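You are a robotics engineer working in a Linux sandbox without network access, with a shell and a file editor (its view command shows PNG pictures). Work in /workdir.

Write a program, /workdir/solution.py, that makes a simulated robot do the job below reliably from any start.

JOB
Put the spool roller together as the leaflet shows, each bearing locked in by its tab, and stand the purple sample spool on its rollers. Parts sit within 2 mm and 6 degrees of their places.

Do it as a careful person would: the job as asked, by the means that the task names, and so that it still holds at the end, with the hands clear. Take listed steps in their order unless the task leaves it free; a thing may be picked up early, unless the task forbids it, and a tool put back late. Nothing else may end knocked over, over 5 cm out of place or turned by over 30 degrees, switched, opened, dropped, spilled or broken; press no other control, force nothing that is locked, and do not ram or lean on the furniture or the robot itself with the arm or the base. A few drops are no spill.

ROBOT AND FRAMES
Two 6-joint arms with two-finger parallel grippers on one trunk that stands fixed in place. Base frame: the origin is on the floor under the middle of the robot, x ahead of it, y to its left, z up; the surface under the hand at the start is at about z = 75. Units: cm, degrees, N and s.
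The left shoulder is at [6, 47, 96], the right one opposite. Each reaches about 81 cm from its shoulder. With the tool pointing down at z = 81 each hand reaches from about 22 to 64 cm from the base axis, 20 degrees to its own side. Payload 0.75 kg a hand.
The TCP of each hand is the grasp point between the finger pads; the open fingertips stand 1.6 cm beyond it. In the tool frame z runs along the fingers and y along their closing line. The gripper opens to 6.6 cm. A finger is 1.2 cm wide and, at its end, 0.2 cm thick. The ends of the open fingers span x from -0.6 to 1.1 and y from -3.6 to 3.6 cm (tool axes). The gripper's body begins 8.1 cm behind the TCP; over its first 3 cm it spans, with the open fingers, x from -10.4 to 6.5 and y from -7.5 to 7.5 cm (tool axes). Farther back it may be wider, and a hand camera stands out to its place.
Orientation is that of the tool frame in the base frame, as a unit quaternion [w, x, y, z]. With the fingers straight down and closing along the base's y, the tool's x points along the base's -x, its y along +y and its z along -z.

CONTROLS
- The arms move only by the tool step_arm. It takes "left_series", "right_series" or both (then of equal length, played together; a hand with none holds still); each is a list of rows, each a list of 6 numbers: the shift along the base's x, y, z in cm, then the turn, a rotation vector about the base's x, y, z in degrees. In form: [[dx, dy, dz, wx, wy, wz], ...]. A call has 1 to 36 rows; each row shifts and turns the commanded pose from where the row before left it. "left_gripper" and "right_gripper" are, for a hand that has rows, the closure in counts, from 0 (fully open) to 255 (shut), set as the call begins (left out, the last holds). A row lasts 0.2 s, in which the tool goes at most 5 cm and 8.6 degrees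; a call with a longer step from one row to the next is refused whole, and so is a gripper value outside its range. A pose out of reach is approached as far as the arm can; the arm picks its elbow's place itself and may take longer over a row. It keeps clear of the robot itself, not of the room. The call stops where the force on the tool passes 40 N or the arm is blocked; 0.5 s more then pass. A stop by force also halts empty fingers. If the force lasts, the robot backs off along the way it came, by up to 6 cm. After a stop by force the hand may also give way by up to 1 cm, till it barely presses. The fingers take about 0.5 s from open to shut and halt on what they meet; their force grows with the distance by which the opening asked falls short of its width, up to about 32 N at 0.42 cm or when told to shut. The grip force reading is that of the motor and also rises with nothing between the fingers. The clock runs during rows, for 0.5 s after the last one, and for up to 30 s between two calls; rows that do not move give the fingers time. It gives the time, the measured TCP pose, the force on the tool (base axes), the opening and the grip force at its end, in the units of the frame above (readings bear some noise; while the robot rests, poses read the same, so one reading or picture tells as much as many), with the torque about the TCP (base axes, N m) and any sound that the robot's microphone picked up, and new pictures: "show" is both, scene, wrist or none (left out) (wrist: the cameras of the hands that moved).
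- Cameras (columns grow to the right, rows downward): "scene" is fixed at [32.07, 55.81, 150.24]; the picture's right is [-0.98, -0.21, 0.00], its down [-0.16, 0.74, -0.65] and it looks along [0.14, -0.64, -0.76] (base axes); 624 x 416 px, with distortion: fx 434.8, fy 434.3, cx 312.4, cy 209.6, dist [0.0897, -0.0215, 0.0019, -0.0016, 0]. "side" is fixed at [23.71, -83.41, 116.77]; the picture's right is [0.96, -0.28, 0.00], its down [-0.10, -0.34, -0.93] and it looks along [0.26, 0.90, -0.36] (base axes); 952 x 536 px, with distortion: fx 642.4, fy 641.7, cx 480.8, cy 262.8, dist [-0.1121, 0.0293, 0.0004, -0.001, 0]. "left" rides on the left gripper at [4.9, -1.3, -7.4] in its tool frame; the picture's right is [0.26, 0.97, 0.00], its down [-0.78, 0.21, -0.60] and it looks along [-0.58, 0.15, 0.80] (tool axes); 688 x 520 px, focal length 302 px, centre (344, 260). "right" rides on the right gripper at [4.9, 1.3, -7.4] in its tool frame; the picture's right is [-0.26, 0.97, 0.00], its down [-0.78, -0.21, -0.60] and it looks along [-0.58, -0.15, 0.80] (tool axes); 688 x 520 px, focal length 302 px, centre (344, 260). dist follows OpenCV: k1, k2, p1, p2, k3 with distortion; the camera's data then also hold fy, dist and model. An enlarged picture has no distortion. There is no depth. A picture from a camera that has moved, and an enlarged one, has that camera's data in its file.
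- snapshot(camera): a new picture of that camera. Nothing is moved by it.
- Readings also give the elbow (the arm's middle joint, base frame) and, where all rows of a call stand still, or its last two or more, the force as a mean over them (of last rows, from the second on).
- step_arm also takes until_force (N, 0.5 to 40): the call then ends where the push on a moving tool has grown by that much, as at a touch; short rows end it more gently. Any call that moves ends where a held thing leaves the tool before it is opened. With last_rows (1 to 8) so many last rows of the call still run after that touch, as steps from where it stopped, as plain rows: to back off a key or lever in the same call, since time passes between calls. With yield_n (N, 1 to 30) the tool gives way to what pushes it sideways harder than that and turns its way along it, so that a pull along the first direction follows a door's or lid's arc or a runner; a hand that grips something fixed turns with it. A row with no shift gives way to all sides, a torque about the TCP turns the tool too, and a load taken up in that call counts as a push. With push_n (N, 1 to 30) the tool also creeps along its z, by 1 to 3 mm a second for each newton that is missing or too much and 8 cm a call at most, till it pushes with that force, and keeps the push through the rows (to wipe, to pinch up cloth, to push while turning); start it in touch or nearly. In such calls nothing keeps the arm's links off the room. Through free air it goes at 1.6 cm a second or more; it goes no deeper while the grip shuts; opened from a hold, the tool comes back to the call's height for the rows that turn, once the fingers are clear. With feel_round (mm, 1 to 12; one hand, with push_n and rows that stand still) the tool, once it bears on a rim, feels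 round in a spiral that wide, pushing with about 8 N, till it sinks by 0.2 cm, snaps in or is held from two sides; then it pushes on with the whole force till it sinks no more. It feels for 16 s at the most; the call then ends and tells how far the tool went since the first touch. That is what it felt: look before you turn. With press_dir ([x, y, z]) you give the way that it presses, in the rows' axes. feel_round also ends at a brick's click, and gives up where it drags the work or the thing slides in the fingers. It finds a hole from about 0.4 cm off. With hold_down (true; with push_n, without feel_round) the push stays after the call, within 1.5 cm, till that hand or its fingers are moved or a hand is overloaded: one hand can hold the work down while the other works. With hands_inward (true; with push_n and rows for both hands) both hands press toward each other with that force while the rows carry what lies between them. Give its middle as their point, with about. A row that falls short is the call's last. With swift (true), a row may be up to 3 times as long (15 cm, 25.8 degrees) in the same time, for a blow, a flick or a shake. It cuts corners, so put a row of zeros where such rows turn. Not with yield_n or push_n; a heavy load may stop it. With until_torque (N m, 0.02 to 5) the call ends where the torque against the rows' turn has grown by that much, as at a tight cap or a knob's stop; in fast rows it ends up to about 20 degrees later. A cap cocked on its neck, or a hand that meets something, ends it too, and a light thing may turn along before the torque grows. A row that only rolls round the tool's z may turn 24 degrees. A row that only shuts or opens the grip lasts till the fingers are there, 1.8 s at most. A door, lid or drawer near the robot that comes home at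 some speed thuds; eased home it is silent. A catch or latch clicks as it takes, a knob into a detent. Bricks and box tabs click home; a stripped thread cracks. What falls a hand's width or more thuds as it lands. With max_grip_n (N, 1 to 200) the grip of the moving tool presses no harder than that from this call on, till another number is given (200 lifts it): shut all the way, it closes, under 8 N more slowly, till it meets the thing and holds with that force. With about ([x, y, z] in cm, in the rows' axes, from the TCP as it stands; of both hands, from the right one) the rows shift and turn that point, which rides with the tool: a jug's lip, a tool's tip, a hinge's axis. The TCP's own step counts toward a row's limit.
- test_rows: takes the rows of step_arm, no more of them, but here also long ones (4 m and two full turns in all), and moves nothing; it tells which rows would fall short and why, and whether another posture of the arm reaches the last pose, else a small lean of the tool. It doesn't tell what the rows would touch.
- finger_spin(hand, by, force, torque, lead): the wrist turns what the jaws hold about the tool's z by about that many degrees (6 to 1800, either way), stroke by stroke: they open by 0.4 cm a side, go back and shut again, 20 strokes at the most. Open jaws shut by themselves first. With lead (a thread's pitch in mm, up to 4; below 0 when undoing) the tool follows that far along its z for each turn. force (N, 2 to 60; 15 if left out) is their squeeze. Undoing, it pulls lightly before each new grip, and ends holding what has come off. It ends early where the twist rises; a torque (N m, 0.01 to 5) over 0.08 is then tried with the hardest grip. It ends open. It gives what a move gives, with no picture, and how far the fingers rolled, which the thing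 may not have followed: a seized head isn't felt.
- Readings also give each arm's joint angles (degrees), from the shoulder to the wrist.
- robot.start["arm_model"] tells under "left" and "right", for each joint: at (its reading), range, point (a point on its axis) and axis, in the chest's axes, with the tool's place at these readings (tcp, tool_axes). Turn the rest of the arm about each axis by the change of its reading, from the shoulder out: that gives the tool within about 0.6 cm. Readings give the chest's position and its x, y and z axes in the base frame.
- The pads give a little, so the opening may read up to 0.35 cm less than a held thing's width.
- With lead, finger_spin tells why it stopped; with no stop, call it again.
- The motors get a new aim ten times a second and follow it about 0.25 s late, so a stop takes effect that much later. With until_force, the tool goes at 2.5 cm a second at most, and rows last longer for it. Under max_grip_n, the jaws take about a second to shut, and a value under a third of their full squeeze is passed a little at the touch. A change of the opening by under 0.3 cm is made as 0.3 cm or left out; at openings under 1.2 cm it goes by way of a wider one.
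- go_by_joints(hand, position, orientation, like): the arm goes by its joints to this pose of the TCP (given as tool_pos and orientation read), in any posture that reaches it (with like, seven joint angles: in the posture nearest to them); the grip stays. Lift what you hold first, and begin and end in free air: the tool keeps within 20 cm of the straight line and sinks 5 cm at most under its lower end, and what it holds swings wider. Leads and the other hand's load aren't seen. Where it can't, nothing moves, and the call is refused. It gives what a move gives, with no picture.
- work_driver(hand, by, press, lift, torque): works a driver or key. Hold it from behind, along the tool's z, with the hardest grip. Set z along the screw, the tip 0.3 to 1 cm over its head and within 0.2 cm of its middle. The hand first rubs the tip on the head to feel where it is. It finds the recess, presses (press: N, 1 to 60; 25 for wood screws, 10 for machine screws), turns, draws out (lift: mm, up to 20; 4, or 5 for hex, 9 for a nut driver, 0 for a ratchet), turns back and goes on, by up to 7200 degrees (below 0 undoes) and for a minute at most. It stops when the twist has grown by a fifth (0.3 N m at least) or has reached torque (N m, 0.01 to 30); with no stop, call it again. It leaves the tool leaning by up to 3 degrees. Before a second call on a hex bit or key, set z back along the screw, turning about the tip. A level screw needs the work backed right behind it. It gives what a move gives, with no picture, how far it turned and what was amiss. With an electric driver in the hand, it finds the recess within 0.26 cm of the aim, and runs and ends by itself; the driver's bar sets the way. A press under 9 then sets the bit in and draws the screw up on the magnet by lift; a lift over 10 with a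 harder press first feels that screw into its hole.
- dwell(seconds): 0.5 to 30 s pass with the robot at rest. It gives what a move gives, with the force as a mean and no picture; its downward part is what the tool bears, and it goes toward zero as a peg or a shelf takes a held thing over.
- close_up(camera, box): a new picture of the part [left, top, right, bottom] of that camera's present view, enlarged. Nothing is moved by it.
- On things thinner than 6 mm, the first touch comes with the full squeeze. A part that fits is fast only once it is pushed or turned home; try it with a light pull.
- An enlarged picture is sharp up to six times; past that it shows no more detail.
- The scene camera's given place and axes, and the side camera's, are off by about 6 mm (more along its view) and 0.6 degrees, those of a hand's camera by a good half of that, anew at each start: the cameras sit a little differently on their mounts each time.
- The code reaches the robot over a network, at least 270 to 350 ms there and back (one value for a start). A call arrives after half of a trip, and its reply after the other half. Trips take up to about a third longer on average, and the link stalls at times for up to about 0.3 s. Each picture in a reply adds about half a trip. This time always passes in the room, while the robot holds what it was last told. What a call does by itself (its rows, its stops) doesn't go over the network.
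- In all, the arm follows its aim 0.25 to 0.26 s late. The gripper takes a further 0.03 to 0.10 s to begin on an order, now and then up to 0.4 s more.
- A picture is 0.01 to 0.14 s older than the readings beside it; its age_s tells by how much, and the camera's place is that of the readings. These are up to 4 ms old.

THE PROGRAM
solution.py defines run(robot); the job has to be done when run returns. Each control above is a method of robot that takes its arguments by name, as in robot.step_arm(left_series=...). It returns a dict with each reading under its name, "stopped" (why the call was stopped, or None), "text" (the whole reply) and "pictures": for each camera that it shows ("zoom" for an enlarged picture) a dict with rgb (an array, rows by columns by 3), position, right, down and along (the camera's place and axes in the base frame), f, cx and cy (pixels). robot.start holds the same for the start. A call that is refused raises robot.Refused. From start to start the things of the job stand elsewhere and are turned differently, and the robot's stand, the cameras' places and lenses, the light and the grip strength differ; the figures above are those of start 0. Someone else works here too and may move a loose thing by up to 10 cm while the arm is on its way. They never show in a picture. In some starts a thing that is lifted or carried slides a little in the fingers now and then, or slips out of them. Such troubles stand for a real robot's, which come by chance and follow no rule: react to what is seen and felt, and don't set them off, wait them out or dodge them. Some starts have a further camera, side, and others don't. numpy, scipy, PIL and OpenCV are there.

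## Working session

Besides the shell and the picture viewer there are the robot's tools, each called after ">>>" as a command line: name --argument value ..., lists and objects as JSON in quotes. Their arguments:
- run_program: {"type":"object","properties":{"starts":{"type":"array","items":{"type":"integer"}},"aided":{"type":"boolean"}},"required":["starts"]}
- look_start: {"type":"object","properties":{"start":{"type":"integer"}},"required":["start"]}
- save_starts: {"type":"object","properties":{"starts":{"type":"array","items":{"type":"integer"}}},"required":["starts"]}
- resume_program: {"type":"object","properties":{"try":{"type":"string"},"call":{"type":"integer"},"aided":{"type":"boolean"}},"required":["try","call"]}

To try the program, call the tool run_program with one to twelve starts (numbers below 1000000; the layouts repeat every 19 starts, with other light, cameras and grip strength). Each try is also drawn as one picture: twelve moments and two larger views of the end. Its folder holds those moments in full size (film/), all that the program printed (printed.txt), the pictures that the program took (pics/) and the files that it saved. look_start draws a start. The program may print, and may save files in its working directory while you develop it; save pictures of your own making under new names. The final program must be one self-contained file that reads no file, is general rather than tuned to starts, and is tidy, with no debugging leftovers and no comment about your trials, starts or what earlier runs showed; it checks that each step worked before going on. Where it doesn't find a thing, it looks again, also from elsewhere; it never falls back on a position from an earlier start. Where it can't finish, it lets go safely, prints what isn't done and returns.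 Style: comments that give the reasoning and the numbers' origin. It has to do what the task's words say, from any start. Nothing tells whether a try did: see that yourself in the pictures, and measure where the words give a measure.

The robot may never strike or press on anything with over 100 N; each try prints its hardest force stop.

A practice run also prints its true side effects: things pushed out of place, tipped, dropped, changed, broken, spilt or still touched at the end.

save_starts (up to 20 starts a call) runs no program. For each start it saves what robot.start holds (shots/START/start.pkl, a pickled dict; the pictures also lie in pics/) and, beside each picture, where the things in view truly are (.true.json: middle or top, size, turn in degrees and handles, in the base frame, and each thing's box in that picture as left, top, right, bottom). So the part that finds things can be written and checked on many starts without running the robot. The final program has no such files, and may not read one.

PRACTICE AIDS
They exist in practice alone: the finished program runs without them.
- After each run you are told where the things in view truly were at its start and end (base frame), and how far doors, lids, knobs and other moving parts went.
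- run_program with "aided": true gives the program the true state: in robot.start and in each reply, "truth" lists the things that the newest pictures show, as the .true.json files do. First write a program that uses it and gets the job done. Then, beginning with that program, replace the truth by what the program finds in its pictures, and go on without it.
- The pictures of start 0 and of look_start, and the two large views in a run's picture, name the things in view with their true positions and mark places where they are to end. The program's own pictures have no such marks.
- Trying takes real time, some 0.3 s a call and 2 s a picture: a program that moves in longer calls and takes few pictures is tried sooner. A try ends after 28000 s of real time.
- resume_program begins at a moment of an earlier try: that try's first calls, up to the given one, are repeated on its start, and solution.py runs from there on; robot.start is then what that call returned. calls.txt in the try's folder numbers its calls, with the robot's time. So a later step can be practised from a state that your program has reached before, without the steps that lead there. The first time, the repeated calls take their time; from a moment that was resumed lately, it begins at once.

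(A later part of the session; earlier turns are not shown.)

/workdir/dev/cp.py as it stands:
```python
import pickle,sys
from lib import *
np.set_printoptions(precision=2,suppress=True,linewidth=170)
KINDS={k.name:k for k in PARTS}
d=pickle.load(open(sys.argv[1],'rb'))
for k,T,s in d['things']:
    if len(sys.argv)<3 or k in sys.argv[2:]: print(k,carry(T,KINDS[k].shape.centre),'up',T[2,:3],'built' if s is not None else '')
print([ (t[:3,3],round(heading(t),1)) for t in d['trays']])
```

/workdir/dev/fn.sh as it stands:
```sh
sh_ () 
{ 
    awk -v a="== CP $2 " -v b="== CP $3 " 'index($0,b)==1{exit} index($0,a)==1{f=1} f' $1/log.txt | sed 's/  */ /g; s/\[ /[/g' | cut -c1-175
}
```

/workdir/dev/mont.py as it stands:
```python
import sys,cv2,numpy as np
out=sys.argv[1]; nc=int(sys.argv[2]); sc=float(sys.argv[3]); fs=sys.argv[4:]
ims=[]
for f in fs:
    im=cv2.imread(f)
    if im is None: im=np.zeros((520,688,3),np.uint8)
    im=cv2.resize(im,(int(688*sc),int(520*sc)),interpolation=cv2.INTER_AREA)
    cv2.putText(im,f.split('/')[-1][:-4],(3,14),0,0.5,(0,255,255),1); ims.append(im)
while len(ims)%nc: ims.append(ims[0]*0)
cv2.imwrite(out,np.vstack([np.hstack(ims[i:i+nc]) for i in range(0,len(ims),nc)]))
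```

```bash
cd /workdir/runs; . ../dev/fn.sh; sh_ 021_start74 323 376 | grep -v ' push' | tail -n +6 | head -20; sh_ 021_start67 368 525 | grep -v ' push ' | tail -n +6 | head -14;  sh_ 021_start58 407 477 | grep -v ' push ' | tail -n +6| head -24
```

```text
 sits 362 right bearing False [-0.03 0.07 -0.02 1.8 -0. -1.17] out 1.64 sp 0.00 sh 0.76 vw 0.16 col 0.23 p080_sits
 assembly 365 right True [-0.08 -0.04 -0. -0.06 -0.12 -0.24] z 75.00 whole 0.81 sp 0.03 sh 0.91 vw 0.72 col 1.00 p081_asm
 sits 366 right bearing False [0.01 -1.28 -0. -0.54 0. 0.37] out 1.64 sp 0.00 sh 0.67 vw 0.11 col 0.76 p082_sits
 assembly 368 right True [0.01 0.02 0. 0.03 -0.03 -0.01] z 75.00 whole 0.78 sp 0.07 sh 0.90 vw 0.62 col 0.97 p083_asm
 sits 369 right bearing False [-0.02 -1.28 -0.02 -0.08 0. -0.44] out 1.64 sp 0.33 sh 0.94 vw 0.09 col 0.00 p084_sits
 look bearing False [31.04 -3.32 78.83] [0. 0. 0. 0. 0. 0.] sp 0.17 sh 0.26 vw 0.26 col 0.31 p085_look_bearing
 FIND AGAIN bearing [31.04 -3.32 78.83]
 recognise right bearing no [32.18 -5.45 77.65] sp 0.87 sh 0.71 vw 0.46 col 0.98 p086_rec_bearing_n
 recognise right bearing no [32.37 -5.31 77.45] sp 0.86 sh 0.74 vw 0.54 col 1.00 p087_rec_bearing_n
 recognise right bearing no [32.09 -5.35 77.53] sp 0.79 sh 0.84 vw 0.24 col 0.91 p088_rec_bearing_n
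 recognise right bearing YES [32.54 -6.87 76.99] sp 0.39 sh 0.75 vw 0.80 col 0.65 p089_rec_bearing_y
 scan right [31.04 -3.32 76. ] t 778 cpu 71 []
Trying again: the bearing does not sit right
 assembly 417 right True [0.09 -0.04 0. 0.08 -0.13 0.18] z 75.02 whole 0.74 sp 0.05 sh 0.87 vw 0.46 col 0.97 p080_asm
 sits 418 right bearing False [-0. -0.52 -0.04 1.23 0. -0.11] out 1.54 sp 0.00 sh 0.43 vw 0.09 col 0.00 p081_sits
 assembly 421 right True [-0.06 0.05 -0. -0.22 -0.17 -0.38] z 75.02 whole 0.84 sp 0.03 sh 0.88 vw 0.72 col 0.98 p082_asm
 sits 422 right bearing False [-0.01 -1.27 -0. -0.71 -0. -0.09] out 1.54 sp 0.00 sh 0.56 vw 0.11 col 0.59 p083_sits
 assembly 424 right True [0.01 -0.06 0. -0.15 0.1 -0.11] z 75.02 whole 0.78 sp 0.08 sh 0.88 vw 0.73 col 0.93 p084_asm
 sits 425 right bearing False [0. -1.21 -0.04 3.06 -0. 0.91] out 1.54 sp 0.44 sh 0.75 vw 0.06 col 0.00 p085_sits
 look bearing False [40.56 -2.24 78.81] [0. 0. 0. 0. 0. 0.] sp 0.09 sh 0.22 vw 0.54 col 0.69 p086_look_bearing
 FIND AGAIN bearing [40.56 -2.24 78.81]
 scan right [40.56 -2.24 76. ] t 874 cpu 63 ['bearing']
 recognise right bearing no [45.2 -10.66 77.42] sp 0.83 sh 0.48 vw 0.31 col 0.84 p087_rec_bearing_n
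 recognise right bearing no [43.38 -8.49 77.39] sp 0.79 sh 0.63 vw 0.03 col 0.62 p088_rec_bearing_n
 recognise right bearing no [45.29 -10.61 77.52] sp 0.81 sh 0.51 vw 0.35 col 0.88 p089_rec_bearing_n
 recognise right bearing no [38.89 -11.19 77.3 ] sp 0.45 sh 0.39 vw 0.26 col 1.00 p090_rec_bearing_n
 recognise right bearing no [39.14 -11.18 77.37] sp 0.82 sh 0.68 vw 0.00 col 0.77 p091_rec_bearing_n
 assembly 451 left True [-0.09 -0.1 0. 0.07 -0.1 0.06] z 75.01 whole 0.81 sp 0.04 sh 0.93 vw 0.45 col 0.97 p090_asm
 sits 452 left bearing False [0. -1.25 0. 0. 0. 0. ] out 0.19 sp 0.00 sh 0.00 vw 0.00 col 0.00 p091_sits
 assembly 455 left True [-0.08 0.03 -0.01 0.26 -0.19 0.26] z 75.00 whole 0.94 sp 0.00 sh 0.93 vw 0.55 col 0.98 p092_asm
 sits 456 left bearing False [-0. -1.26 0. 0.26 0. -0.06] out 0.19 sp 0.00 sh 0.89 vw 0.11 col 0.00 p093_sits
 assembly 458 left True [0.01 -0.03 0. -0.08 0.24 -0.06] z 75.00 whole 0.81 sp 0.05 sh 0.96 vw 0.60 col 0.97 p094_asm
 sits 459 left bearing False [-0. -1.18 -0.02 0.81 -0. 0.73] out 0.19 sp 0.37 sh 0.79 vw 0.07 col 0.00 p095_sits
 look bearing False [44.08 0.93 78.79] [0. 0. 0. 0. 0. 0.] sp 0.42 sh 1.00 vw 0.08 col 0.00 p096_look_bearing
 FIND AGAIN bearing [44.08 0.93 78.79]
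 recognise left bearing no [42.21 1.59 77.57] sp 0.80 sh 0.71 vw 0.72 col 1.00 p097_rec_bearing_n
 recognise left bearing no [41. 8.78 77.59] sp 0.90 sh 0.73 vw 0.31 col 0.94 p098_rec_bearing_n
 recognise left bearing no [41.09 3.34 77.31] sp 0.53 sh 0.88 vw 0.03 col 0.49 p099_rec_bearing_n
 recognise left bearing no [39.69 2.32 77.76] sp 0.68 sh 0.69 vw 0.74 col 0.92 p100_rec_bearing_n
 recognise left bearing no [45.9 1.68 77.6 ] sp 0.24 sh 0.82 vw 0.02 col 0.58 p101_rec_bearing_n
 recognise left bearing no [41.62 3.78 77.36] sp 0.24 sh 0.75 vw 0.04 col 0.07 p102_rec_bearing_n
 scan left [44.08 0.93 76. ] t 923 cpu 73 ['bearing']
 recognise left bearing no [43.02 7.6 77.31] sp 0.92 sh 0.86 vw 0.02 col 1.00 p103_rec_bearing_n
 recognise left bearing no [38.67 7.72 77.4 ] sp 0.88 sh 1.00 vw 0.01 col 0.37 p104_rec_bearing_n
 recognise left bearing no [42.57 7.77 77.37] sp 0.86 sh 0.69 vw 0.56 col 0.98 p105_rec_bearing_n
 recognise left bearing no [40.33 7.88 77.39] sp 0.78 sh 0.76 vw 0.45 col 1.00 p106_rec_bearing_n
 scan left [44.08 0.93 76. ] t 942 cpu 82 ['bearing']
 recognise left bearing YES [42.09 1.88 77.63] sp 0.76 sh 0.72 vw 0.64 col 1.00 p107_rec_bearing_y
 scan left [50.45 7.29 76. ] t 958 cpu 83 []
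Trying again: the bearing does not sit right
```

```bash
cd /workdir/runs; . ../dev/fn.sh; sh_ 021_start68 265 306 | grep -v ' push ' | head -30; sh_ 021_start68 421 471 | grep -v ' push ' | head -40
```

```text
== CP 265 build_in bearing t 537 cpu 44 pics 98
 look bearing True [40.18 24.97 76.48] [-0.26 0.06 0.01 -1.47 0. -0.27] sp 0.00 sh 0.82 vw 0.85 col 1.00 p061_look_bearing
 take 269 left bearing cost 4.3 w 2.20 gap 3.10 lean 25 [40.18 24.97 76.48]
 last look 1.00 p062_lastlook
 took gap 2.06 miss [0. -0.16 0.03 -0.36 0. 0. ]
 hold 280 True [-0.14 0.01 -0.02 -0.16 0.13 -0.25] raw [-0.18 0.02 0.05 -0.2 0.15 -0.24] lean 35 (np.float64(0.82), np.float64(0.87)) sp 0.49 sh 0.82 vw 0.88 col 1.00 p063_hol
 assembly 281 left True [0.06 0.01 0.03 0.51 0.1 0.15] z 75.00 whole 0.82 sp 0.00 sh 0.93 vw 0.46 col 1.00 p064_asm
 cradle 281
 glide 284 [0.15 0.24 0.19 -0.16 -0.02 0.08] F [-3.4 3.5 2.6]
 glide 285 [0.17 0.21 0.19 -0.24 -0.1 0.11] F [-2.1 2.4 2.3]
 seat 285
 glide 286 [0.2 0.13 0.22 -0.3 -0.17 -0.19] F [-3.7 3.9 4.9]
 press 287 [0.26 0.29 0.14 -0.61 -0.14 -0.06] F [-1.3 1.9 8.3]
 assembly 293 left True [0.39 -0.27 -0. 0.03 -0.16 -2.31] z 75.00 whole 0.81 sp 0.08 sh 0.91 vw 0.71 col 1.00 p065_asm
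 sits 294 left bearing False [-0.03 -0.54 0.02 0.88 0.01 3.16] out 1.45 sp 0.70 sh 0.54 vw 0.89 col 0.81 p066_sits
 assembly 296 left True [-0.04 -0.03 0.01 -0.05 0.33 -0.27] z 75.01 whole 0.80 sp 0.21 sh 0.94 vw 0.86 col 0.96 p067_asm
 sits 297 left bearing False [0.02 -1.28 0.02 0.23 -0.01 2.65] out 1.45 sp 0.82 sh 0.59 vw 0.70 col 0.88 p068_sits
 assembly 299 left True [-0.01 -0.03 0. -0.06 0.09 0.08] z 75.01 whole 0.81 sp 0.05 sh 0.93 vw 0.91 col 0.96 p069_asm
 sits 300 left bearing False [-0. -0.59 0.01 -1.27 0.01 3.74] out 1.45 sp 0.74 sh 0.53 vw 0.63 col 0.93 p070_sits
 look bearing False [39.44 8.96 78.81] [0. 0. 0. 0. 0. 0.] sp 0.03 sh 0.63 vw 0.14 col 0.00 p071_look_bearing
 FIND AGAIN bearing [39.44 8.96 78.81]
 recognise left bearing no [42.89 7.92 77.45] sp 0.86 sh 0.52 vw 0.59 col 0.98 p072_rec_bearing_n
 recognise left bearing no [43.98 0.5 76.63] sp 0.67 sh 0.43 vw 0.39 col 0.98 p073_rec_bearing_n
 recognise left bearing YES [38.78 14.19 75.13] sp 0.00 sh 0.92 vw 0.89 col 1.00 p074_rec_bearing_y
 scan left [39.44 8.96 76. ] t 607 cpu 55 []
Trying again: the bearing does not sit right
== CP 421 build_in bearing t 817 cpu 67 pics 138
 look bearing True [46.96 -14.22 76.48] [-0.07 -0.21 0. -0.57 -0.01 1.19] sp 0.00 sh 0.82 vw 0.85 col 0.97 p096_look_bearing
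 take 426 right bearing cost 5.5 w 2.20 gap 3.10 lean 27 [46.96 -14.22 76.48]
 last look 0.91 p097_lastlook
 took gap 2.07 miss [-0.01 0.06 0.07 0.06 0. 0.01]
 hold 441 True [0.01 -0.06 0.01 0.53 0.87 0.57] raw [-0.02 -0.07 0.06 0.58 0.89 0.54] lean 25 (np.float64(0.84), np.float64(0.95)) sp 0.39 sh 0.82 vw 0.89 col 1.00 p098_hold
 assembly 442 right True [-0.01 -0.08 -0.03 0.22 -0.27 -0.26] z 74.99 whole 0.89 sp 0.00 sh 0.92 vw 0.75 col 0.96 p099_asm
 cradle 442
 glide 447 [-0.21 0.21 0.12 -0.27 0.09 -0.05] F [-4.2 -3.4 1.4]
 glide 448 [-0.12 0.04 0.08 -0.27 0.08 -0.04] F [-4.2 -4.1 1.7]
 seat 448
 glide 449 [-0.1 0.05 -0.04 -0.19 0.01 -0.03] F [-4.5 -3.9 1.1]
 assembly 455 right True [0.03 0.01 0.01 -0. -0.09 0.07] z 75.00 whole 0.85 sp 0.16 sh 0.93 vw 0.81 col 0.94 p100_asm
 sits 456 right bearing True [0.01 0.13 -0.01 -0.57 0. 0.77] out 1.58 sp 0.72 sh 0.85 vw 0.94 col 1.00 p101_sits
== CP 456 build_in bearing t 890 cpu 70 pics 145
 FIND AGAIN bearing [38.78 14.26 75.34]
 recognise left bearing no [43.21 7.45 77.6 ] sp 0.82 sh 0.57 vw 0.09 col 0.97 p102_rec_bearing_n
 recognise left bearing no [40.78 3.09 77.61] sp 0.40 sh 0.46 vw 0.76 col 0.95 p103_rec_bearing_n
 recognise left bearing no [43.12 7.46 77.54] sp 0.82 sh 0.63 vw 0.08 col 0.98 p104_rec_bearing_n
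 recognise left bearing YES [38.77 14.15 75.07] sp 0.00 sh 0.93 vw 0.82 col 1.00 p105_rec_bearing_y
 scan left [38.78 14.26 76. ] t 901 cpu 73 []
Trying again: no grasp suits the bearing
== CP 463 build_in bearing t 901 cpu 73 pics 150
 recover 463 [(6.56, array([-32.5 , -14.28, -17.32, -10.23, 28.68, -89.1 ]))]
 FIND AGAIN bearing [38.77 14.28 75.34]
 recognise left bearing no [42.7 7.91 77.46] sp 0.84 sh 0.53 vw 0.61 col 1.00 p106_rec_bearing_n
 recognise left bearing no [42.19 7.98 77.46] sp 0.83 sh 0.48 vw 0.61 col 0.95 p107_rec_bearing_n
 recognise left bearing no [40.84 3.23 77.71] sp 0.51 sh 0.48 vw 0.73 col 0.83 p108_rec_bearing_n
 recognise left bearing no [42.17 8.03 77.52] sp 0.88 sh 0.47 vw 0.66 col 0.95 p109_rec_bearing_n
 recognise left bearing no [43.8 0.44 76.55] sp 0.52 sh 0.55 vw 0.33 col 0.94 p110_rec_bearing_n
 recognise left bearing YES [38.78 14.18 75.13] sp 0.00 sh 0.94 vw 0.82 col 1.00 p111_rec_bearing_y
 scan left [38.77 14.28 76. ] t 908 cpu 76 []
Trying again: no grasp suits the bearing
```

```bash
cd /workdir/runs; . ../dev/fn.sh; sh_ 021_start62 111 261 | grep -v 'look' | head -70
```

```text
== CP 111 place_base t 231 cpu 23 pics 56
== CP 111 build_in frame t 231 cpu 23 pics 56
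 take 114 right frame cost 1.2 w 1.13 gap 2.33 lean 0 [41.55 -28.66 77.89]
 took gap 1.07 miss [-0.03 0. 0.04 0. -0.14 0. ]
 hold 126 True [-0.2 -0.06 -0.07 0.87 -0.16 0.13] raw [-0.21 -0.07 -0.06 0.89 -0.13 0.14] lean 1 sp 0.17 sh 0.93 vw 0.75 col 0.90 p027_hold
 assembly 127 right True [0.01 -0.03 -0. -0.11 -0.05 0.07] z 74.98 whole 1.00 sp 0.47 sh 1.00 vw 0.45 col 1.00 p028_asm
 peck 127
 glide 129 [0. 0.08 1. -0.19 0.02 0.05] F [1. 0.9 0.9]
 glide 130 [-0.14 -0.08 0.94 -0.19 0.25 0.06] F [-4.4 -4.8 8.4]
 press 131 [-0.13 -0.06 0.93 -0.19 0.25 0.06] F [1.5 1.5 6.4]
 glide 133 [-0.1 -0.09 1.09 -0.2 0.13 -0.29] F [-1.5 -2.7 1. ]
 glide 134 [-0.17 -0.04 0.92 -0.19 0.47 0.29] F [-3.6 -3.7 10.8]
 press 135 [-0.17 -0.03 0.91 -0.19 0.47 0.29] F [0.9 1.2 6.6]
 glide 137 [0.06 -0.05 1.06 -0.3 0.13 0.17] F [0.6 0.1 2.5]
 glide 138 [-0.08 0.02 0.75 -0.08 0.36 0.06] F [-5.1 -4.7 8.7]
 press 139 [0.04 0.05 0.59 -0.08 0.36 0.05] F [0.3 0.6 4.7]
 seat 139
 glide 140 [0.03 0.03 0.51 0.04 0.24 0.17] F [-6.3 -5.1 13.5]
 press 141 [0.04 0.04 0.52 -0.08 0.24 0.17] F [1.3 1.1 11. ]
 press 142 [0.03 0.03 0.52 -0.19 0.25 0.05] F [-3.2 -0.1 10.5]
 press 143 [0.17 0.06 0.5 -0.08 0.13 0.05] F [1.7 0.7 7.8]
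 press 144 [0.18 0.05 0.5 0.03 0.13 0.17] F [1.6 -1. 8.7]
 press 145 [0.18 0.05 0.49 -0.08 0.13 0.05] F [0.1 3.8 9.7]
 press 146 [0.17 0.06 0.5 -0.19 0.25 0.17] F [1.7 0.6 12.1]
Trying again: the frame does not go down
== CP 146 build_in frame t 290 cpu 25 pics 61
 recover 146 [(1.07, array([-2.49, -12.25, -0.42, -0.98, 0.14, 2.69]))]
 hold 149 True [0.39 0.03 0. -0.47 5.61 -0. ] raw [0.4 0.03 -0.01 -0.47 5.63 -0. ] lean 1 sp 0.04 sh 0.94 vw 0.66 col 0.77 p029_hold
 assembly 150 right True [-0.06 -0.29 0.01 -0.05 0.05 0.17] z 74.99 whole 1.00 sp 0.50 sh 1.00 vw 0.45 col 0.97 p030_asm
 peck 150
 glide 152 [-0.01 0.09 0.98 -0.08 0.27 -0. ] F [0.2 -0.5 1.4]
 glide 153 [-0.13 -0.08 0.9 -0.2 0.27 -0.01] F [-5.9 -4.8 9.6]
 press 154 [-0.06 -0.03 0.8 -0.32 0.5 0.21] F [1.3 0.8 5.9]
 glide 156 [0.02 0.08 0.85 0.24 -0.08 0.36] F [-1. -0.2 1.2]
 glide 157 [0.09 0.05 0.69 0.37 -0.08 0.02] F [-2.5 -3.3 8.4]
 press 158 [0.09 0.06 0.67 0.37 -0.08 0.02] F [-0.9 -0.2 6. ]
 glide 160 [-0.07 -0.15 1.22 -0.09 0.15 -0. ] F [0.3 -0.3 7. ]
 glide 162 [0.07 0.13 1.14 0.14 0.15 0.01] F [-0.2 -1.2 2.3]
 glide 163 [0.02 0.19 0.68 0.14 0.27 0.01] F [-2. -1.4 8. ]
 press 164 [0.02 0.16 0.62 0.14 0.27 0.01] F [-1.6 -0.3 7.3]
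 seat 164
 glide 165 [-0.01 0.14 0.62 0.14 0.27 0.01] F [-3.3 -3. 9. ]
 glide 166 [-0.04 0.14 0.61 0.03 0.38 -0.11] F [-4.7 -3.3 17.5]
 press 167 [-0.04 0.15 0.6 0.03 0.38 0. ] F [-2.7 -1. 9.4]
 press 168 [-0.18 0.17 0.58 0.04 0.61 -0.11] F [-2.8 -0.1 9. ]
 press 169 [-0.08 0.22 0.59 0.36 0.72 0.14] F [2. -0.2 7.1]
 press 170 [-0.08 0.21 0.57 0.48 0.83 0.03] F [-0.8 -2.2 9.5]
 press 171 [-0.06 0.22 0.56 0.48 0.83 0.03] F [-0.6 2.9 5.1]
 press 172 [-0.06 0.23 0.56 0.48 0.83 0.03] F [-1.2 1.3 7.7]
Trying again: the frame does not go down
== CP 172 build_in frame t 334 cpu 26 pics 63
 recover 172 [(1.07, array([-2.23, -11.84, -0.53, -1.11, -4.95, 2.74]))]
 hold 175 True [0.31 -0.01 -0.03 0.12 4.16 -0.23] raw [0.32 -0.01 -0.06 0.12 4.17 -0.23] lean 6 (np.float64(0.95), np.float64(1.1)) sp 0.04 sh 0.95 vw 0.66 col 0.55 p031_hold
 assembly 176 right True [-0.09 -0.49 -0.01 0.11 -0.08 0.58] z 74.98 whole 0.99 sp 0.42 sh 0.99 vw 0.45 col 1.00 p032_asm
 peck 176
 glide 178 [-0.01 0.06 0.94 -0.02 0.14 -0.03] F [0. 1.3 4.7]
 glide 179 [-0.22 -0.13 0.93 -0.24 0.37 -0.05] F [-3.9 -3.8 8.7]
 press 180 [-0.23 -0.12 0.94 -0.24 0.48 -0.05] F [0.1 0.5 10.4]
 glide 182 [-0.02 -0.05 0.99 -0.14 0.03 0.07] F [0.6 -0.2 3.5]
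 glide 183 [-0.14 -0.14 0.95 -0.37 0.26 0.06] F [-2.8 -2.8 12.4]
 press 184 [-0.14 -0.14 0.95 -0.37 0.26 0.06] F [-2.2 -0.4 7. ]
 glide 186 [-0.04 0.01 0.94 -0.04 0.14 0.2 ] F [0. 0. 4.]
 glide 187 [-0.16 -0.09 0.93 -0.24 0.48 -0.05] F [-1.4 -2.2 11.1]
 press 188 [-0.16 -0.09 0.93 -0.24 0.48 -0.05] F [-0.9 -1.3 8.7]
 glide 190 [0.15 0.02 0.9 -0.14 -0.2 0.07] F [-2.1 0. 1.8]
 glide 191 [0.25 -0.01 0.21 0.21 -0.21 -0.13] F [-0.8 0.8 2.1]
 seat 191
 glide 192 [0.23 0. -0. 0.09 -0.09 -0.03] F [-1.2 -1. 7. ]
 assembly 197 right True [0.02 -0.02 0.01 -0.21 0.03 0.06] z 74.99 whole 0.96 sp 0.44 sh 0.99 vw 0.66 col 0.93 p033_asm
 sits 198 right frame True [-0.04 -0.05 -0.04 -0.23 0.16 -0.13] sp 0.16 sh 0.94 vw 0.97 col 0.97 p034_sits
```

```bash
cd /workdir/runs; . ../dev/fn.sh; sh_ 021_start57 548 597 | grep -v 'last look' | cut -c1-150; sh_ 021_start75 533 576 | cut -c1-150 | head -26;
```

```text
== CP 548 build_in tab t 1093 cpu 76 pics 163
 look tab True [47.78 20.81 77.19] [-0.03 -0.06 0.02 -0.74 -0.07 0.32] sp 0.00 sh 0.95 vw 0.78 col 0.98 p119_look_tab
 take 552 left tab cost 1.6 w 2.20 gap 3.10 lean 0 [47.78 20.81 77.19]
 took gap 2.08 miss [-0. -0.05 -0.04 -0.42 0. 0. ]
 hold 561 True [0.03 -0.06 0.02 0.95 2.39 0.79] raw [-0.02 -0.05 0.11 0.96 2.43 0.79] lean 1 sp 0.00 sh 0.85 vw 0.59 col 0.93 p121_hold
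 assembly 562 left True [-0.05 -0.03 -0. 0.5 0.07 -0.06] z 75.00 whole 0.81 sp 0.03 sh 0.92 vw 0.79 col 1.00 p122_asm
 corner_in 562
 glide 567 [0.49 0.46 2.32 0.01 -16.1 -0.17] F [0.4 -0.5 2. ]
 glide 568 [0.46 -0. 2.24 0.09 -15.87 0.02] F [-3. 5.4 0.8]
 glide 569 [0.08 0.17 2.19 0.29 -16.23 0.23] F [6. -5.5 -1. ]
 glide 570 [-0.21 -0.21 2.04 0.14 -0.01 0.04] F [-5. 5.6 1.7]
 glide 571 [-0.19 -0.22 2.03 -0.5 -0.02 -0.05] F [-1.3 1.1 2.5]
Trying again: the tab does not go in
== CP 571 build_in tab t 1154 cpu 77 pics 168
 recover 571 [(2.08, array([18.96, 7.61, -4.84, -1.24, -2.34, 0.82]))]
 hold 575 True [-0.19 0.05 -0.01 -1.6 -3.52 -0.83] raw [-0.18 0.04 -0.05 -1.66 -3.56 -0.85] lean 1 (np.float64(0.78), np.float64(1.08)) sp 0.00 sh 0.7
 assembly 576 left True [0.04 -0.04 0. -0.47 0.39 -0.22] z 75.00 whole 0.86 sp 0.13 sh 0.93 vw 0.90 col 0.96 p124_asm
 corner_in 576
 glide 581 [0.41 0.3 2.31 -0.2 -16.13 0.07] F [0.7 -1.4 1.3]
 glide 582 [0.35 0.01 2.35 0.12 -16.13 -0.07] F [-3.8 5.3 -0.3]
 glide 583 [-0.06 0.16 2.2 0.15 -16.17 0.39] F [4.1 -5.4 -1.7]
 glide 584 [-0.28 -0.22 2.08 -0.13 -0.18 -0.28] F [-5.1 6.6 0. ]
 glide 585 [-0.23 -0.23 2.05 -0.28 -0.19 -0.44] F [-2.7 2.3 10.8]
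Trying again: the tab does not go in
== CP 585 build_in tab t 1190 cpu 79 pics 170
 recover 585 [(2.08, array([19.31, 7.51, -4.82, 2.57, -1.79, -177.71]))]
 hold 589 True [0.01 0.02 0. -0.34 -0.01 -0.55] raw [0.01 0.02 0. -0.35 -0.01 -0.56] lean 2 (np.float64(0.78), np.float64(1.08)) sp 0.00 sh 0.73 vw 0.
 assembly 590 left True [0.02 -0.01 -0. 0.29 -0.32 0.23] z 75.00 whole 0.85 sp 0.04 sh 0.89 vw 0.75 col 1.00 p126_asm
 corner_in 590
 glide 593 [0.5 0.35 2.42 -0.42 -16.09 -0.2 ] F [-0.2 -0.5 0.3]
 glide 594 [0.64 -0.02 2.29 -0.03 -16.17 -0.01] F [-3. 5. -0.1]
 glide 595 [-0.04 0.08 2.3 0. -16.21 0.04] F [4. -5.3 -1.1]
 glide 596 [-0.24 -0.31 2.11 -0.26 -0.3 -0.07] F [-4.4 4.2 0.5]
 glide 597 [-0.18 -0.43 2.07 -0.72 -0.32 -0.56] F [-0.1 -0.4 8. ]
Trying again: the tab does not go in
== CP 533 build_in tab t 1115 cpu 82 pics 171
 look tab True [26.53 -25.34 77.19] [0.33 0.54 0.14 8.23 -1.9 0.66] sp 0.00 sh 0.82 vw 0.76 col 0.96 p123_look_tab
 take 537 right tab cost 1.9 w 2.20 gap 3.10 lean 13 [26.53 -25.34 77.19]
 last look 0.96 p124_lastlook
 took gap 2.10 miss [0. 0.04 -0.07 0.13 -0. -0. ]
 hold 549 True [-0.12 -0.15 -0.04 2.18 -2.61 -0.18] raw [-0.08 -0.14 -0.13 2.17 -2.64 -0.19] lean 14 (np.float64(0.81), np.float64(1.1)) sp 0.00 sh 0.
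 assembly 550 right True [0.03 0.19 0. 0.29 -0.63 -0.44] z 74.99 whole 0.85 sp 0.38 sh 0.90 vw 0.89 col 0.90 p126_asm
 corner_in 550
 glide 553 [-0.33 0.47 2.2 0.3 15.89 -0.02] F [0.7 -0.3 2. ]
 glide 554 [-0.45 0.18 2.14 0.63 15.88 -0.18] F [-2.1 -7.1 0.1]
 glide 555 [-0.02 0.18 2.01 0.54 15.98 -0.28] F [3.8 2.9 -2.4]
 glide 556 [0.15 0.2 1.69 0.5 0.04 -0.16] F [-3.5 -5.6 -0.2]
 glide 557 [-0.09 0.19 1.35 0.25 0.12 -0.17] F [-3. -2.6 2.3]
 seat 557
 glide 558 [-0.06 0.29 0.51 0.16 0.02 -0.23] F [-0.6 -0.7 1.7]
 glide 559 [-0.08 0.28 -0. 0.23 -0.21 -0.04] F [-0.5 -0.3 5.8]
 assembly 564 right True [0.06 0.02 0.01 -0.05 0.06 0. ] z 75.00 whole 0.73 sp 0.26 sh 0.90 vw 0.78 col 0.96 p127_asm
 sits 565 right tab False [0.04 -0.13 0.04 -4.72 -0.57 -0.86] sp 0.00 sh 0.46 vw 0.76 col 0.00 p128_sits
 assembly 567 right True [0.03 0.04 0.01 0.18 -0.03 -0.11] z 75.01 whole 0.76 sp 0.10 sh 0.91 vw 0.73 col 0.87 p129_asm
 sits 568 right tab False [0.02 -0.08 0.02 -1.14 3.05 2.63] sp 0.00 sh 0.38 vw 0.67 col 0.00 p130_sits
 assembly 570 right True [-0.08 0.01 -0. -0.11 0.54 0.42] z 75.00 whole 0.78 sp 0.26 sh 0.91 vw 0.76 col 1.00 p131_asm
 sits 571 right tab False [0.04 -0.1 -0.02 -6.32 -0.83 0.12] sp 0.00 sh 0.47 vw 0.67 col 0.00 p132_sits
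 look tab False [36.79 -3.79 79.98] [0. 0. 0. 0. 0. 0.] sp 0.00 sh 0.96 vw 0.17 col 0.00 p133_look_tab
 FIND AGAIN tab [36.79 -3.79 79.98]
 recognise right tab no [36.45 -10.59 75.33] sp 0.04 sh 0.93 vw 0.65 col 1.00 p134_rec_tab_n
 recognise right tab YES [36.48 -10.59 75.33] sp 0.04 sh 0.90 vw 0.66 col 1.00 p135_rec_tab_y
```

```bash
cd /workdir/runs/021_start75; python3 ../../dev/mont.py /tmp/m.png 3 0.7 p123* p125* p126* p127* p128* p135*; python3 ../../dev/cp.py cp_533.pkl base frame tab
```

```text
frame [34.03  4.8  77.87] up [-0.01 -0.    1.  ] built
frame [33.76 -3.87 77.91] up [0.01 0.   1.  ] built
tab [ 26.26 -25.62  77.04] up [-0.03 -0.11  0.99] 
tab [26.18 24.77 77.15] up [-0.01  0.02  1.  ] 
tab [31.72 25.06 77.15] up [-0.01  0.05  1.  ] 
base [33.88  0.46 75.64] up [-0.01 -0.    1.  ] built
tab [ 33.41 -30.34  75.93] up [0.01 0.98 0.22] 
[(array([32.8 , 14.31, 75.4 ]), 6.0), (array([ 31.57, -14.27,  75.4 ]), -178.7)]
```

View /tmp/m.png

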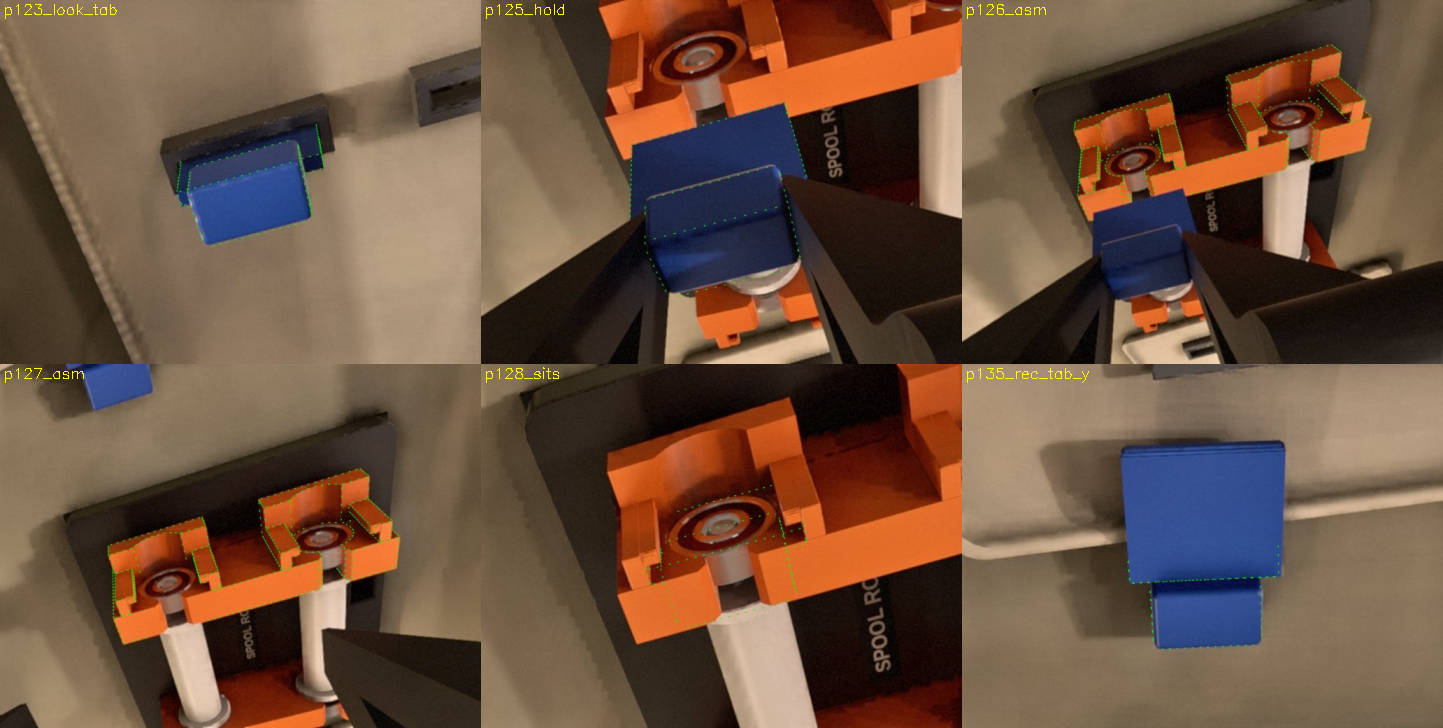

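```bash
cd /workdir/runs/; python3 ../dev/mont.py /tmp/m.png 2 1.1 021_start75/p125* 021_start57/p121* 021_start57/p123* 021_start57/p125*
```

```text
(no output)
```

View /tmp/m.png

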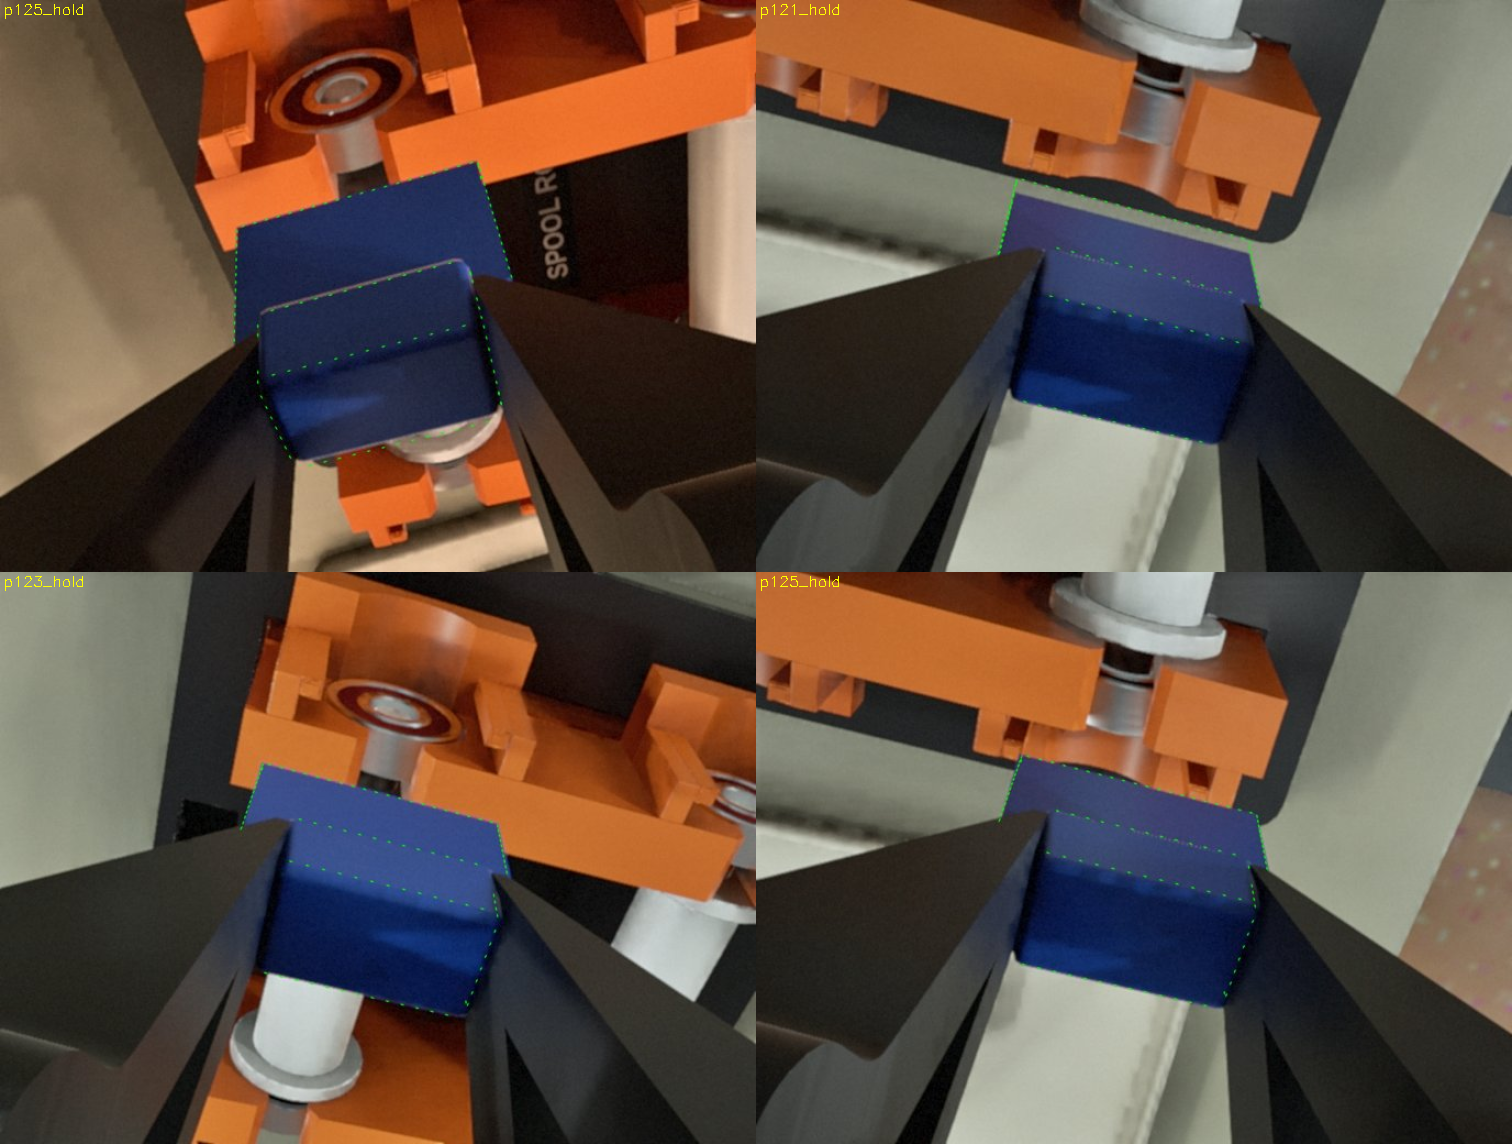

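```bash
cd /workdir/runs; . ../dev/fn.sh; sh_ 021_start65 477 607 | grep -E 'take|hold|glide|sits|press' | cut -c1-120; sh_ 021_start75 576 999 | grep -E 'take|hold|glide|sits|press|Try|put' | cut -c1-120
```

```text
 take 482 right tab cost 1.5 w 2.20 gap 3.10 lean 0 [30.42 -24.59 77.19]
 hold 495 True [0.01 0.06 0.02 -0.59 1.56 -0.19] raw [-0.02 0.05 0.11 -0.58 1.59 -0.18] lean 1 sp 0.00 sh 0.83 vw 0.69 c
 glide 498 [0.32 0.3 2.29 -0.11 -15.91 -0.25] F [1.4 1.3 1.2]
 glide 499 [0.43 -0.14 2.29 0.08 -16.07 -0.13] F [-3.4 -5.1 -0.7]
 glide 500 [-0.15 -0.15 2.32 0.13 -15.99 -0.03] F [-4.7 -5.6 0.2]
 glide 501 [-0.18 -0.14 1.73 0.06 -0.08 -0.13] F [4.1 5.3 -1.6]
 glide 502 [-0.17 -0.1 1.31 -0.25 0.1 -0.17] F [2.9 3.5 -0.9]
 glide 503 [-0.2 -0.2 0.72 -0.33 0.19 -0.04] F [-0.3 -1.4 2.1]
 glide 504 [-0.19 -0.11 -0.05 0.16 0.04 0.1 ] F [-0.6 -0.6 7.3]
 sits 510 right tab True [-0.04 -0.02 -0.01 0.27 0.18 -0.28] sp 0.00 sh 0.90 vw 0.58 col 0.98 p108_sits
 take 514 left tab cost 1.5 w 2.20 gap 3.10 lean 1 [33.64 23.1 77.18]
 hold 526 True [-0.09 0.01 0.02 -0.8 -0.84 -0.5 ] raw [-0.11 0.02 0.05 -0.83 -0.83 -0.51] lean 1 sp 0.00 sh 0.96 vw 0.68
 glide 529 [-0.49 0.37 2.29 -0.22 16.02 -0.15] F [0.6 -0.3 1.4]
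 glide 530 [-0.42 0.02 2.29 0.27 15.87 0.07] F [-2.5 4.7 -0.3]
 glide 531 [0.02 -0.03 2.19 0.27 16.03 -0.19] F [-5.1 4.8 -0.5]
 glide 532 [0.07 -0.02 1.65 0.25 0.12 0.26] F [2.3 -4.6 -1.6]
 glide 533 [0.05 0.11 1.2 0.09 -0.06 -0.04] F [0.8 -0.3 1.4]
 glide 534 [-0.01 0.19 0.51 -0.06 -0.07 -0.01] F [-0.6 -1.3 1.3]
 glide 535 [0.09 0.03 -0.03 -0.3 -0.16 0.01] F [-2.5 2.7 1.6]
 sits 541 left tab True [0.01 -0.03 -0.04 -0.46 0.54 0.08] sp 0.00 sh 0.91 vw 0.63 col 0.98 p114_sits
 take 544 left tab cost 1.5 w 2.20 gap 3.10 lean 3 [28.21 23.09 77.15]
 hold 557 True [-0.06 0.12 -0.01 -2.32 0.24 -0.75] raw [-0.07 0.13 0.01 -2.34 0.25 -0.76] lean 0 sp 0.00 sh 0.91 vw 0.64
 glide 560 [-0.58 0.32 2.17 -0.22 16.05 0.11] F [1. -0.6 1.8]
 glide 561 [-0.42 -0.03 2.23 0.02 16.13 -0. ] F [-4. 5.9 -0.1]
 glide 562 [0.06 -0.09 2.28 0.43 16.21 -0.12] F [-6.4 7. 0.8]
 glide 563 [0.06 -0.01 1.49 0.19 0.45 0.08] F [4.7 -5.4 -0.8]
 glide 564 [0.01 0.05 1.12 -0.13 0.12 0.11] F [3.9 -4.3 -0.4]
 glide 565 [-0.02 0.05 0.36 -0.04 -0.13 0.14] F [-0.2 -0.1 1. ]
 glide 566 [-0.01 0.08 -0.11 0.12 0.03 0.15] F [-1.9 3.7 4.2]
 sits 572 left tab True [-0.02 0.03 -0.07 -0.28 0.23 -0.37] sp 0.00 sh 0.93 vw 0.64 col 0.93 p120_sits
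 take 576 right tab cost 6.7 w 2.20 gap 3.10 lean 39 [33. -29.17 75.89]
 hold 588 True [-0.05 0. 0.03 -0.08 -0.89 0.29] raw [-0.13 -0.02 0.16 0.15 -0.94 0.41] lean 40 sp 0.00 sh 1.00 vw 0.38 c
 glide 594 [0.51 0.24 2.27 -0.35 -16.07 0.24] F [-0.8 -0.5 1.3]
 glide 595 [0.26 -0.11 2.33 -0.13 -16.21 -0.04] F [-3.3 -4.4 1. ]
 glide 596 [-0.18 -0.17 2.25 -0.09 -16.11 0.2 ] F [-4. -5. 2.]
 glide 597 [-0.22 -0.21 1.99 -0.38 0.19 0.19] F [2.3 2.8 -0.7]
 glide 598 [-0.2 -0.09 1.41 -0.49 0.32 -0.05] F [1.8 0.8 2.6]
 glide 599 [-0.19 -0.09 0.86 -0.06 -0.03 0.15] F [-3.9 -3.4 1. ]
 glide 600 [-0.22 -0.13 0.39 -0.13 0.14 0.07] F [0.7 -0.1 2.6]
 glide 601 [-0.24 -0.21 0.01 -0.41 0.26 0.28] F [-1.7 -4.2 4.8]
 sits 607 right tab True [0.01 -0.06 -0.02 -0.82 0.05 0.07] sp 0.00 sh 0.85 vw 0.73 col 0.83 p126_sits
 take 580 left tab cost 1.4 w 2.20 gap 3.10 lean 1 [31.52 25.16 77.18]
 hold 593 False [-2.32 0.04 0.55 -0.54 -31.14 0.4 ] raw [-0.04 0.06 0. -0.91 -1.37 -0.05] lean 0 (np.float64(0.91), np.f
 hold 595 True [-0.25 -0. -0.21 0. -2.64 0.02] raw [-0.02 0.05 0.03 -0.37 -0.17 -0.41] lean 31 (np.float64(0.9), np.floa
 glide 599 [-0.41 0.44 2.08 0.14 16.01 0.11] F [0.2 0.3 1. ]
 glide 600 [-0.29 -0.05 2.13 0.22 15.98 0.38] F [-3.4 2.8 1.1]
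 glide 601 [0.18 -0.11 2.07 0.2 16.08 0.11] F [-3.4 2.8 1.2]
 glide 602 [0.32 0. 1.78 0.15 0.05 0.27] F [2.6 -2.8 -2.3]
 glide 603 [0.12 0.11 1.16 -0.01 -0.27 0.26] F [0.5 -0.6 1.5]
 glide 604 [0.19 0.01 0.38 -0.13 -0.31 0.08] F [-0.3 -0.5 1.6]
 glide 605 [0.16 0.06 -0.2 -0.07 -0.2 0.13] F [-0.5 -0.9 3.6]
 sits 611 left tab False [0. -0.06 0.04 -2.64 1.77 -0.4 ] sp 0.18 sh 0.52 vw 0.74 col 0.72 p142_sits
 sits 615 left tab False [-0.08 0.02 -0.05 -4.99 3.31 -0.24] sp 0.26 sh 0.57 vw 0.70 col 0.46 p144_sits
 sits 618 left tab False [-0.02 -0.01 -0.03 -4.38 -1.6 0.47] sp 0.30 sh 0.46 vw 0.63 col 0.49 p146_sits
Trying again: a tab is not to be found
 take 695 left tab cost 1.8 w 2.20 gap 3.10 lean 11 [26.01 24.78 77.15]
 hold 707 False [-0.64 -0.02 -0.09 0.04 -9.32 -0.44] raw [-0.08 -0.04 0.06 0.8 0.15 -0.07] lean 14 (np.float64(0.98), np
 hold 709 False [-0.71 0.06 -0.29 -0.47 -12.76 -0.11] raw [0.02 0. -0.06 0.23 0.01 0.07] lean 24 (np.float64(1.0), np.fl
 hold 711 True [0.19 -0.01 0.17 0.39 4.19 -0.18] raw [0.18 -0.05 0.2 0.98 4.25 0.15] lean 37 (np.float64(0.82), np.float
 glide 717 [-0.11 0.07 3. -0.85 15.57 0.59] F [0.7 -0.9 7.6]
 glide 718 [-0.21 -0.18 2.47 -0.18 16.13 0.26] F [-1.9 3.3 3.1]
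 glide 719 [0.26 -0.21 2.34 -0.1 15.82 0.02] F [-2.7 1.5 1.7]
 glide 720 [0.46 -0.1 2.09 -0.33 -0.38 0.09] F [3.5 -3.3 -0.9]
 glide 721 [0.44 -0.3 1.99 -0.91 -0.51 0.45] F [0.4 -0.7 8. ]
Trying again: the tab does not go in
 put_down 722 tab [30.04 -17.52 75.55]
 hold 724 True [0.06 -0. 0.06 -0.08 1.43 0.13] raw [0.04 -0. 0.09 -0.12 1.44 0.12] lean 46 sp 0.00 sh 0.98 vw 0.45 col 0
 take 735 right tab cost 5.3 w 2.20 gap 3.10 lean 28 [33.4 -30.69 75.93]
 hold 745 True [-0.01 -0.09 0.03 0.32 -0.97 1.15] raw [-0.08 -0.11 0.16 0.37 -1.01 1.18] lean 50 sp 0.00 sh 0.96 vw 0.48
 glide 751 [0.52 0.33 2.22 -0.11 -15.99 0.43] F [-0.9 0. 1.1]
 glide 752 [0.49 -0.09 2.17 0.13 -16.26 0.21] F [-3.8 -2.4 1.1]
 glide 753 [0.13 -0.26 2.13 -0.15 -16.42 0.46] F [-5.4 -3.4 2.1]
 glide 754 [0.09 -0.24 1.67 0.04 -0.37 0.69] F [2.6 3. -3.2]
 glide 755 [0.1 -0.11 1.23 -0.27 0.13 0.36] F [0.7 0.6 2.6]
 glide 756 [0.11 -0.2 0.52 -0.26 0.26 0.02] F [-1.1 -1. 2.1]
 glide 757 [0.13 -0.19 0. -0.54 -0.14 0.11] F [-3.6 -4.2 5.8]
 sits 763 right tab True [-0.02 -0.08 0. -1.18 0.13 -0.06] sp 0.00 sh 0.73 vw 0.66 col 0.74 p170_sits
 take 767 left tab cost 7.4 w 2.20 gap 3.10 lean 28 [37.1 29.5 75.91]
 hold 776 False [0.93 0.02 1.87 0.73 27.01 -0.3 ] raw [-0.07 0. 0.17 0.59 -1.06 -0.27] lean 50 (np.float64(0.96), np.flo
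 hold 778 False [-1.05 0. -1.61 -0.44 -28.01 0.14] raw [-0.06 0.06 0.11 -0.96 0.02 0.16] lean 23 (np.float64(0.94), np.f
 hold 780 True [0.01 0.01 -0.02 -0.1 -0.07 -0.22] raw [0.04 -0. -0.07 -0.1 -0.06 -0.22] lean 51 sp 0.35 sh 1.00 vw 0.42 
 glide 785 [-0.25 0.38 2.86 -0.55 16.03 0.28] F [-2.3 4.2 8.6]
 glide 786 [0.11 0.36 2.44 0.01 16.14 0.95] F [-3.3 7.7 5.1]
 glide 787 [0.4 0.07 2.43 0.02 15.93 0.16] F [-5.3 7.1 4.2]
 glide 788 [0.53 0.14 2.22 -0.18 -0.27 0.46] F [2.5 -0.5 -0.8]
 glide 789 [0.43 0.22 1.64 -0.24 -0.61 0.59] F [0.8 4.2 6.4]
 glide 790 [0.52 0.31 1.48 -0.34 0.02 0.21] F [-4.6 6.2 6. ]
 press 791 [0.65 0.62 1.2 0.47 -0.25 0.62] F [1. 1.5 9.9]
 press 792 [1.19 1.55 0.39 2.14 -0.53 1.75] F [0.1 -1. 0.1]
 press 793 [0.3 1.92 -0.47 3.67 -0.32 0.93] F [-0.2 -0.4 1.9]
 sits 799 left tab False [-0.01 0.03 -0.02 -1.97 0.65 -0.51] sp 0.20 sh 0.29 vw 0.66 col 0.59 p178_sits
 sits 802 left tab False [-0. 0.12 -0.01 -0.36 0.4 -0.42] sp 0.20 sh 0.28 vw 0.70 col 0.66 p180_sits
 sits 805 left tab False [-0.03 0.05 -0.03 -2.78 -0.41 0.23] sp 0.23 sh 0.33 vw 0.63 col 0.71 p182_sits
```

```bash
cd /workdir/runs; . ../dev/fn.sh; sh_ 021_start75 576 999 | grep -E 'hold' | sed 's/raw \[[^]]*\]//; s/np.float64//g' | cut -c1-160; cd 021_start75; grep -E ' hold ' log.txt | tail -11 | grep -o 'p[0-9]*_hold' | sed 's/$/.jpg/' > /tmp/l; python3 ../../dev/mont.py /tmp/m.png 4 0.55 $(cat /tmp/l)
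```

```text
 hold 593 False [-2.32 0.04 0.55 -0.54 -31.14 0.4 ]  lean 0 ((0.91), (1.19)) sp 0.00 sh 0.78 vw 0.68 col 0.87 p138_hol
 hold 595 True [-0.25 -0. -0.21 0. -2.64 0.02]  lean 31 ((0.9), (1.17)) sp 0.32 sh 0.91 vw 0.43 col 0.95 p139_hold
 hold 707 False [-0.64 -0.02 -0.09 0.04 -9.32 -0.44]  lean 14 ((0.98), (1.25)) sp 0.25 sh 0.91 vw 0.48 col 0.95 p159_h
 hold 709 False [-0.71 0.06 -0.29 -0.47 -12.76 -0.11]  lean 24 ((1.0), (1.15)) sp 0.59 sh 1.00 vw 0.44 col 0.93 p160_hold
 hold 711 True [0.19 -0.01 0.17 0.39 4.19 -0.18]  lean 37 ((0.82), (0.96)) sp 0.43 sh 0.86 vw 0.41 col 0.93 p161_hold
 hold 724 True [0.06 -0. 0.06 -0.08 1.43 0.13]  lean 46 sp 0.00 sh 0.98 vw 0.45 col 0.89 p163_hold
 hold 745 True [-0.01 -0.09 0.03 0.32 -0.97 1.15]  lean 50 sp 0.00 sh 0.96 vw 0.48 col 0.56 p167_hold
 hold 776 False [0.93 0.02 1.87 0.73 27.01 -0.3 ]  lean 50 ((0.96), (1.24)) sp 0.33 sh 0.97 vw 0.42 col 0.91 p173_hold
 hold 778 False [-1.05 0. -1.61 -0.44 -28.01 0.14]  lean 23 ((0.94), (1.09)) sp 0.90 sh 0.93 vw 0.48 col 0.96 p174_hol
 hold 780 True [0.01 0.01 -0.02 -0.1 -0.07 -0.22]  lean 51 sp 0.35 sh 1.00 vw 0.42 col 0.93 p175_hold
```

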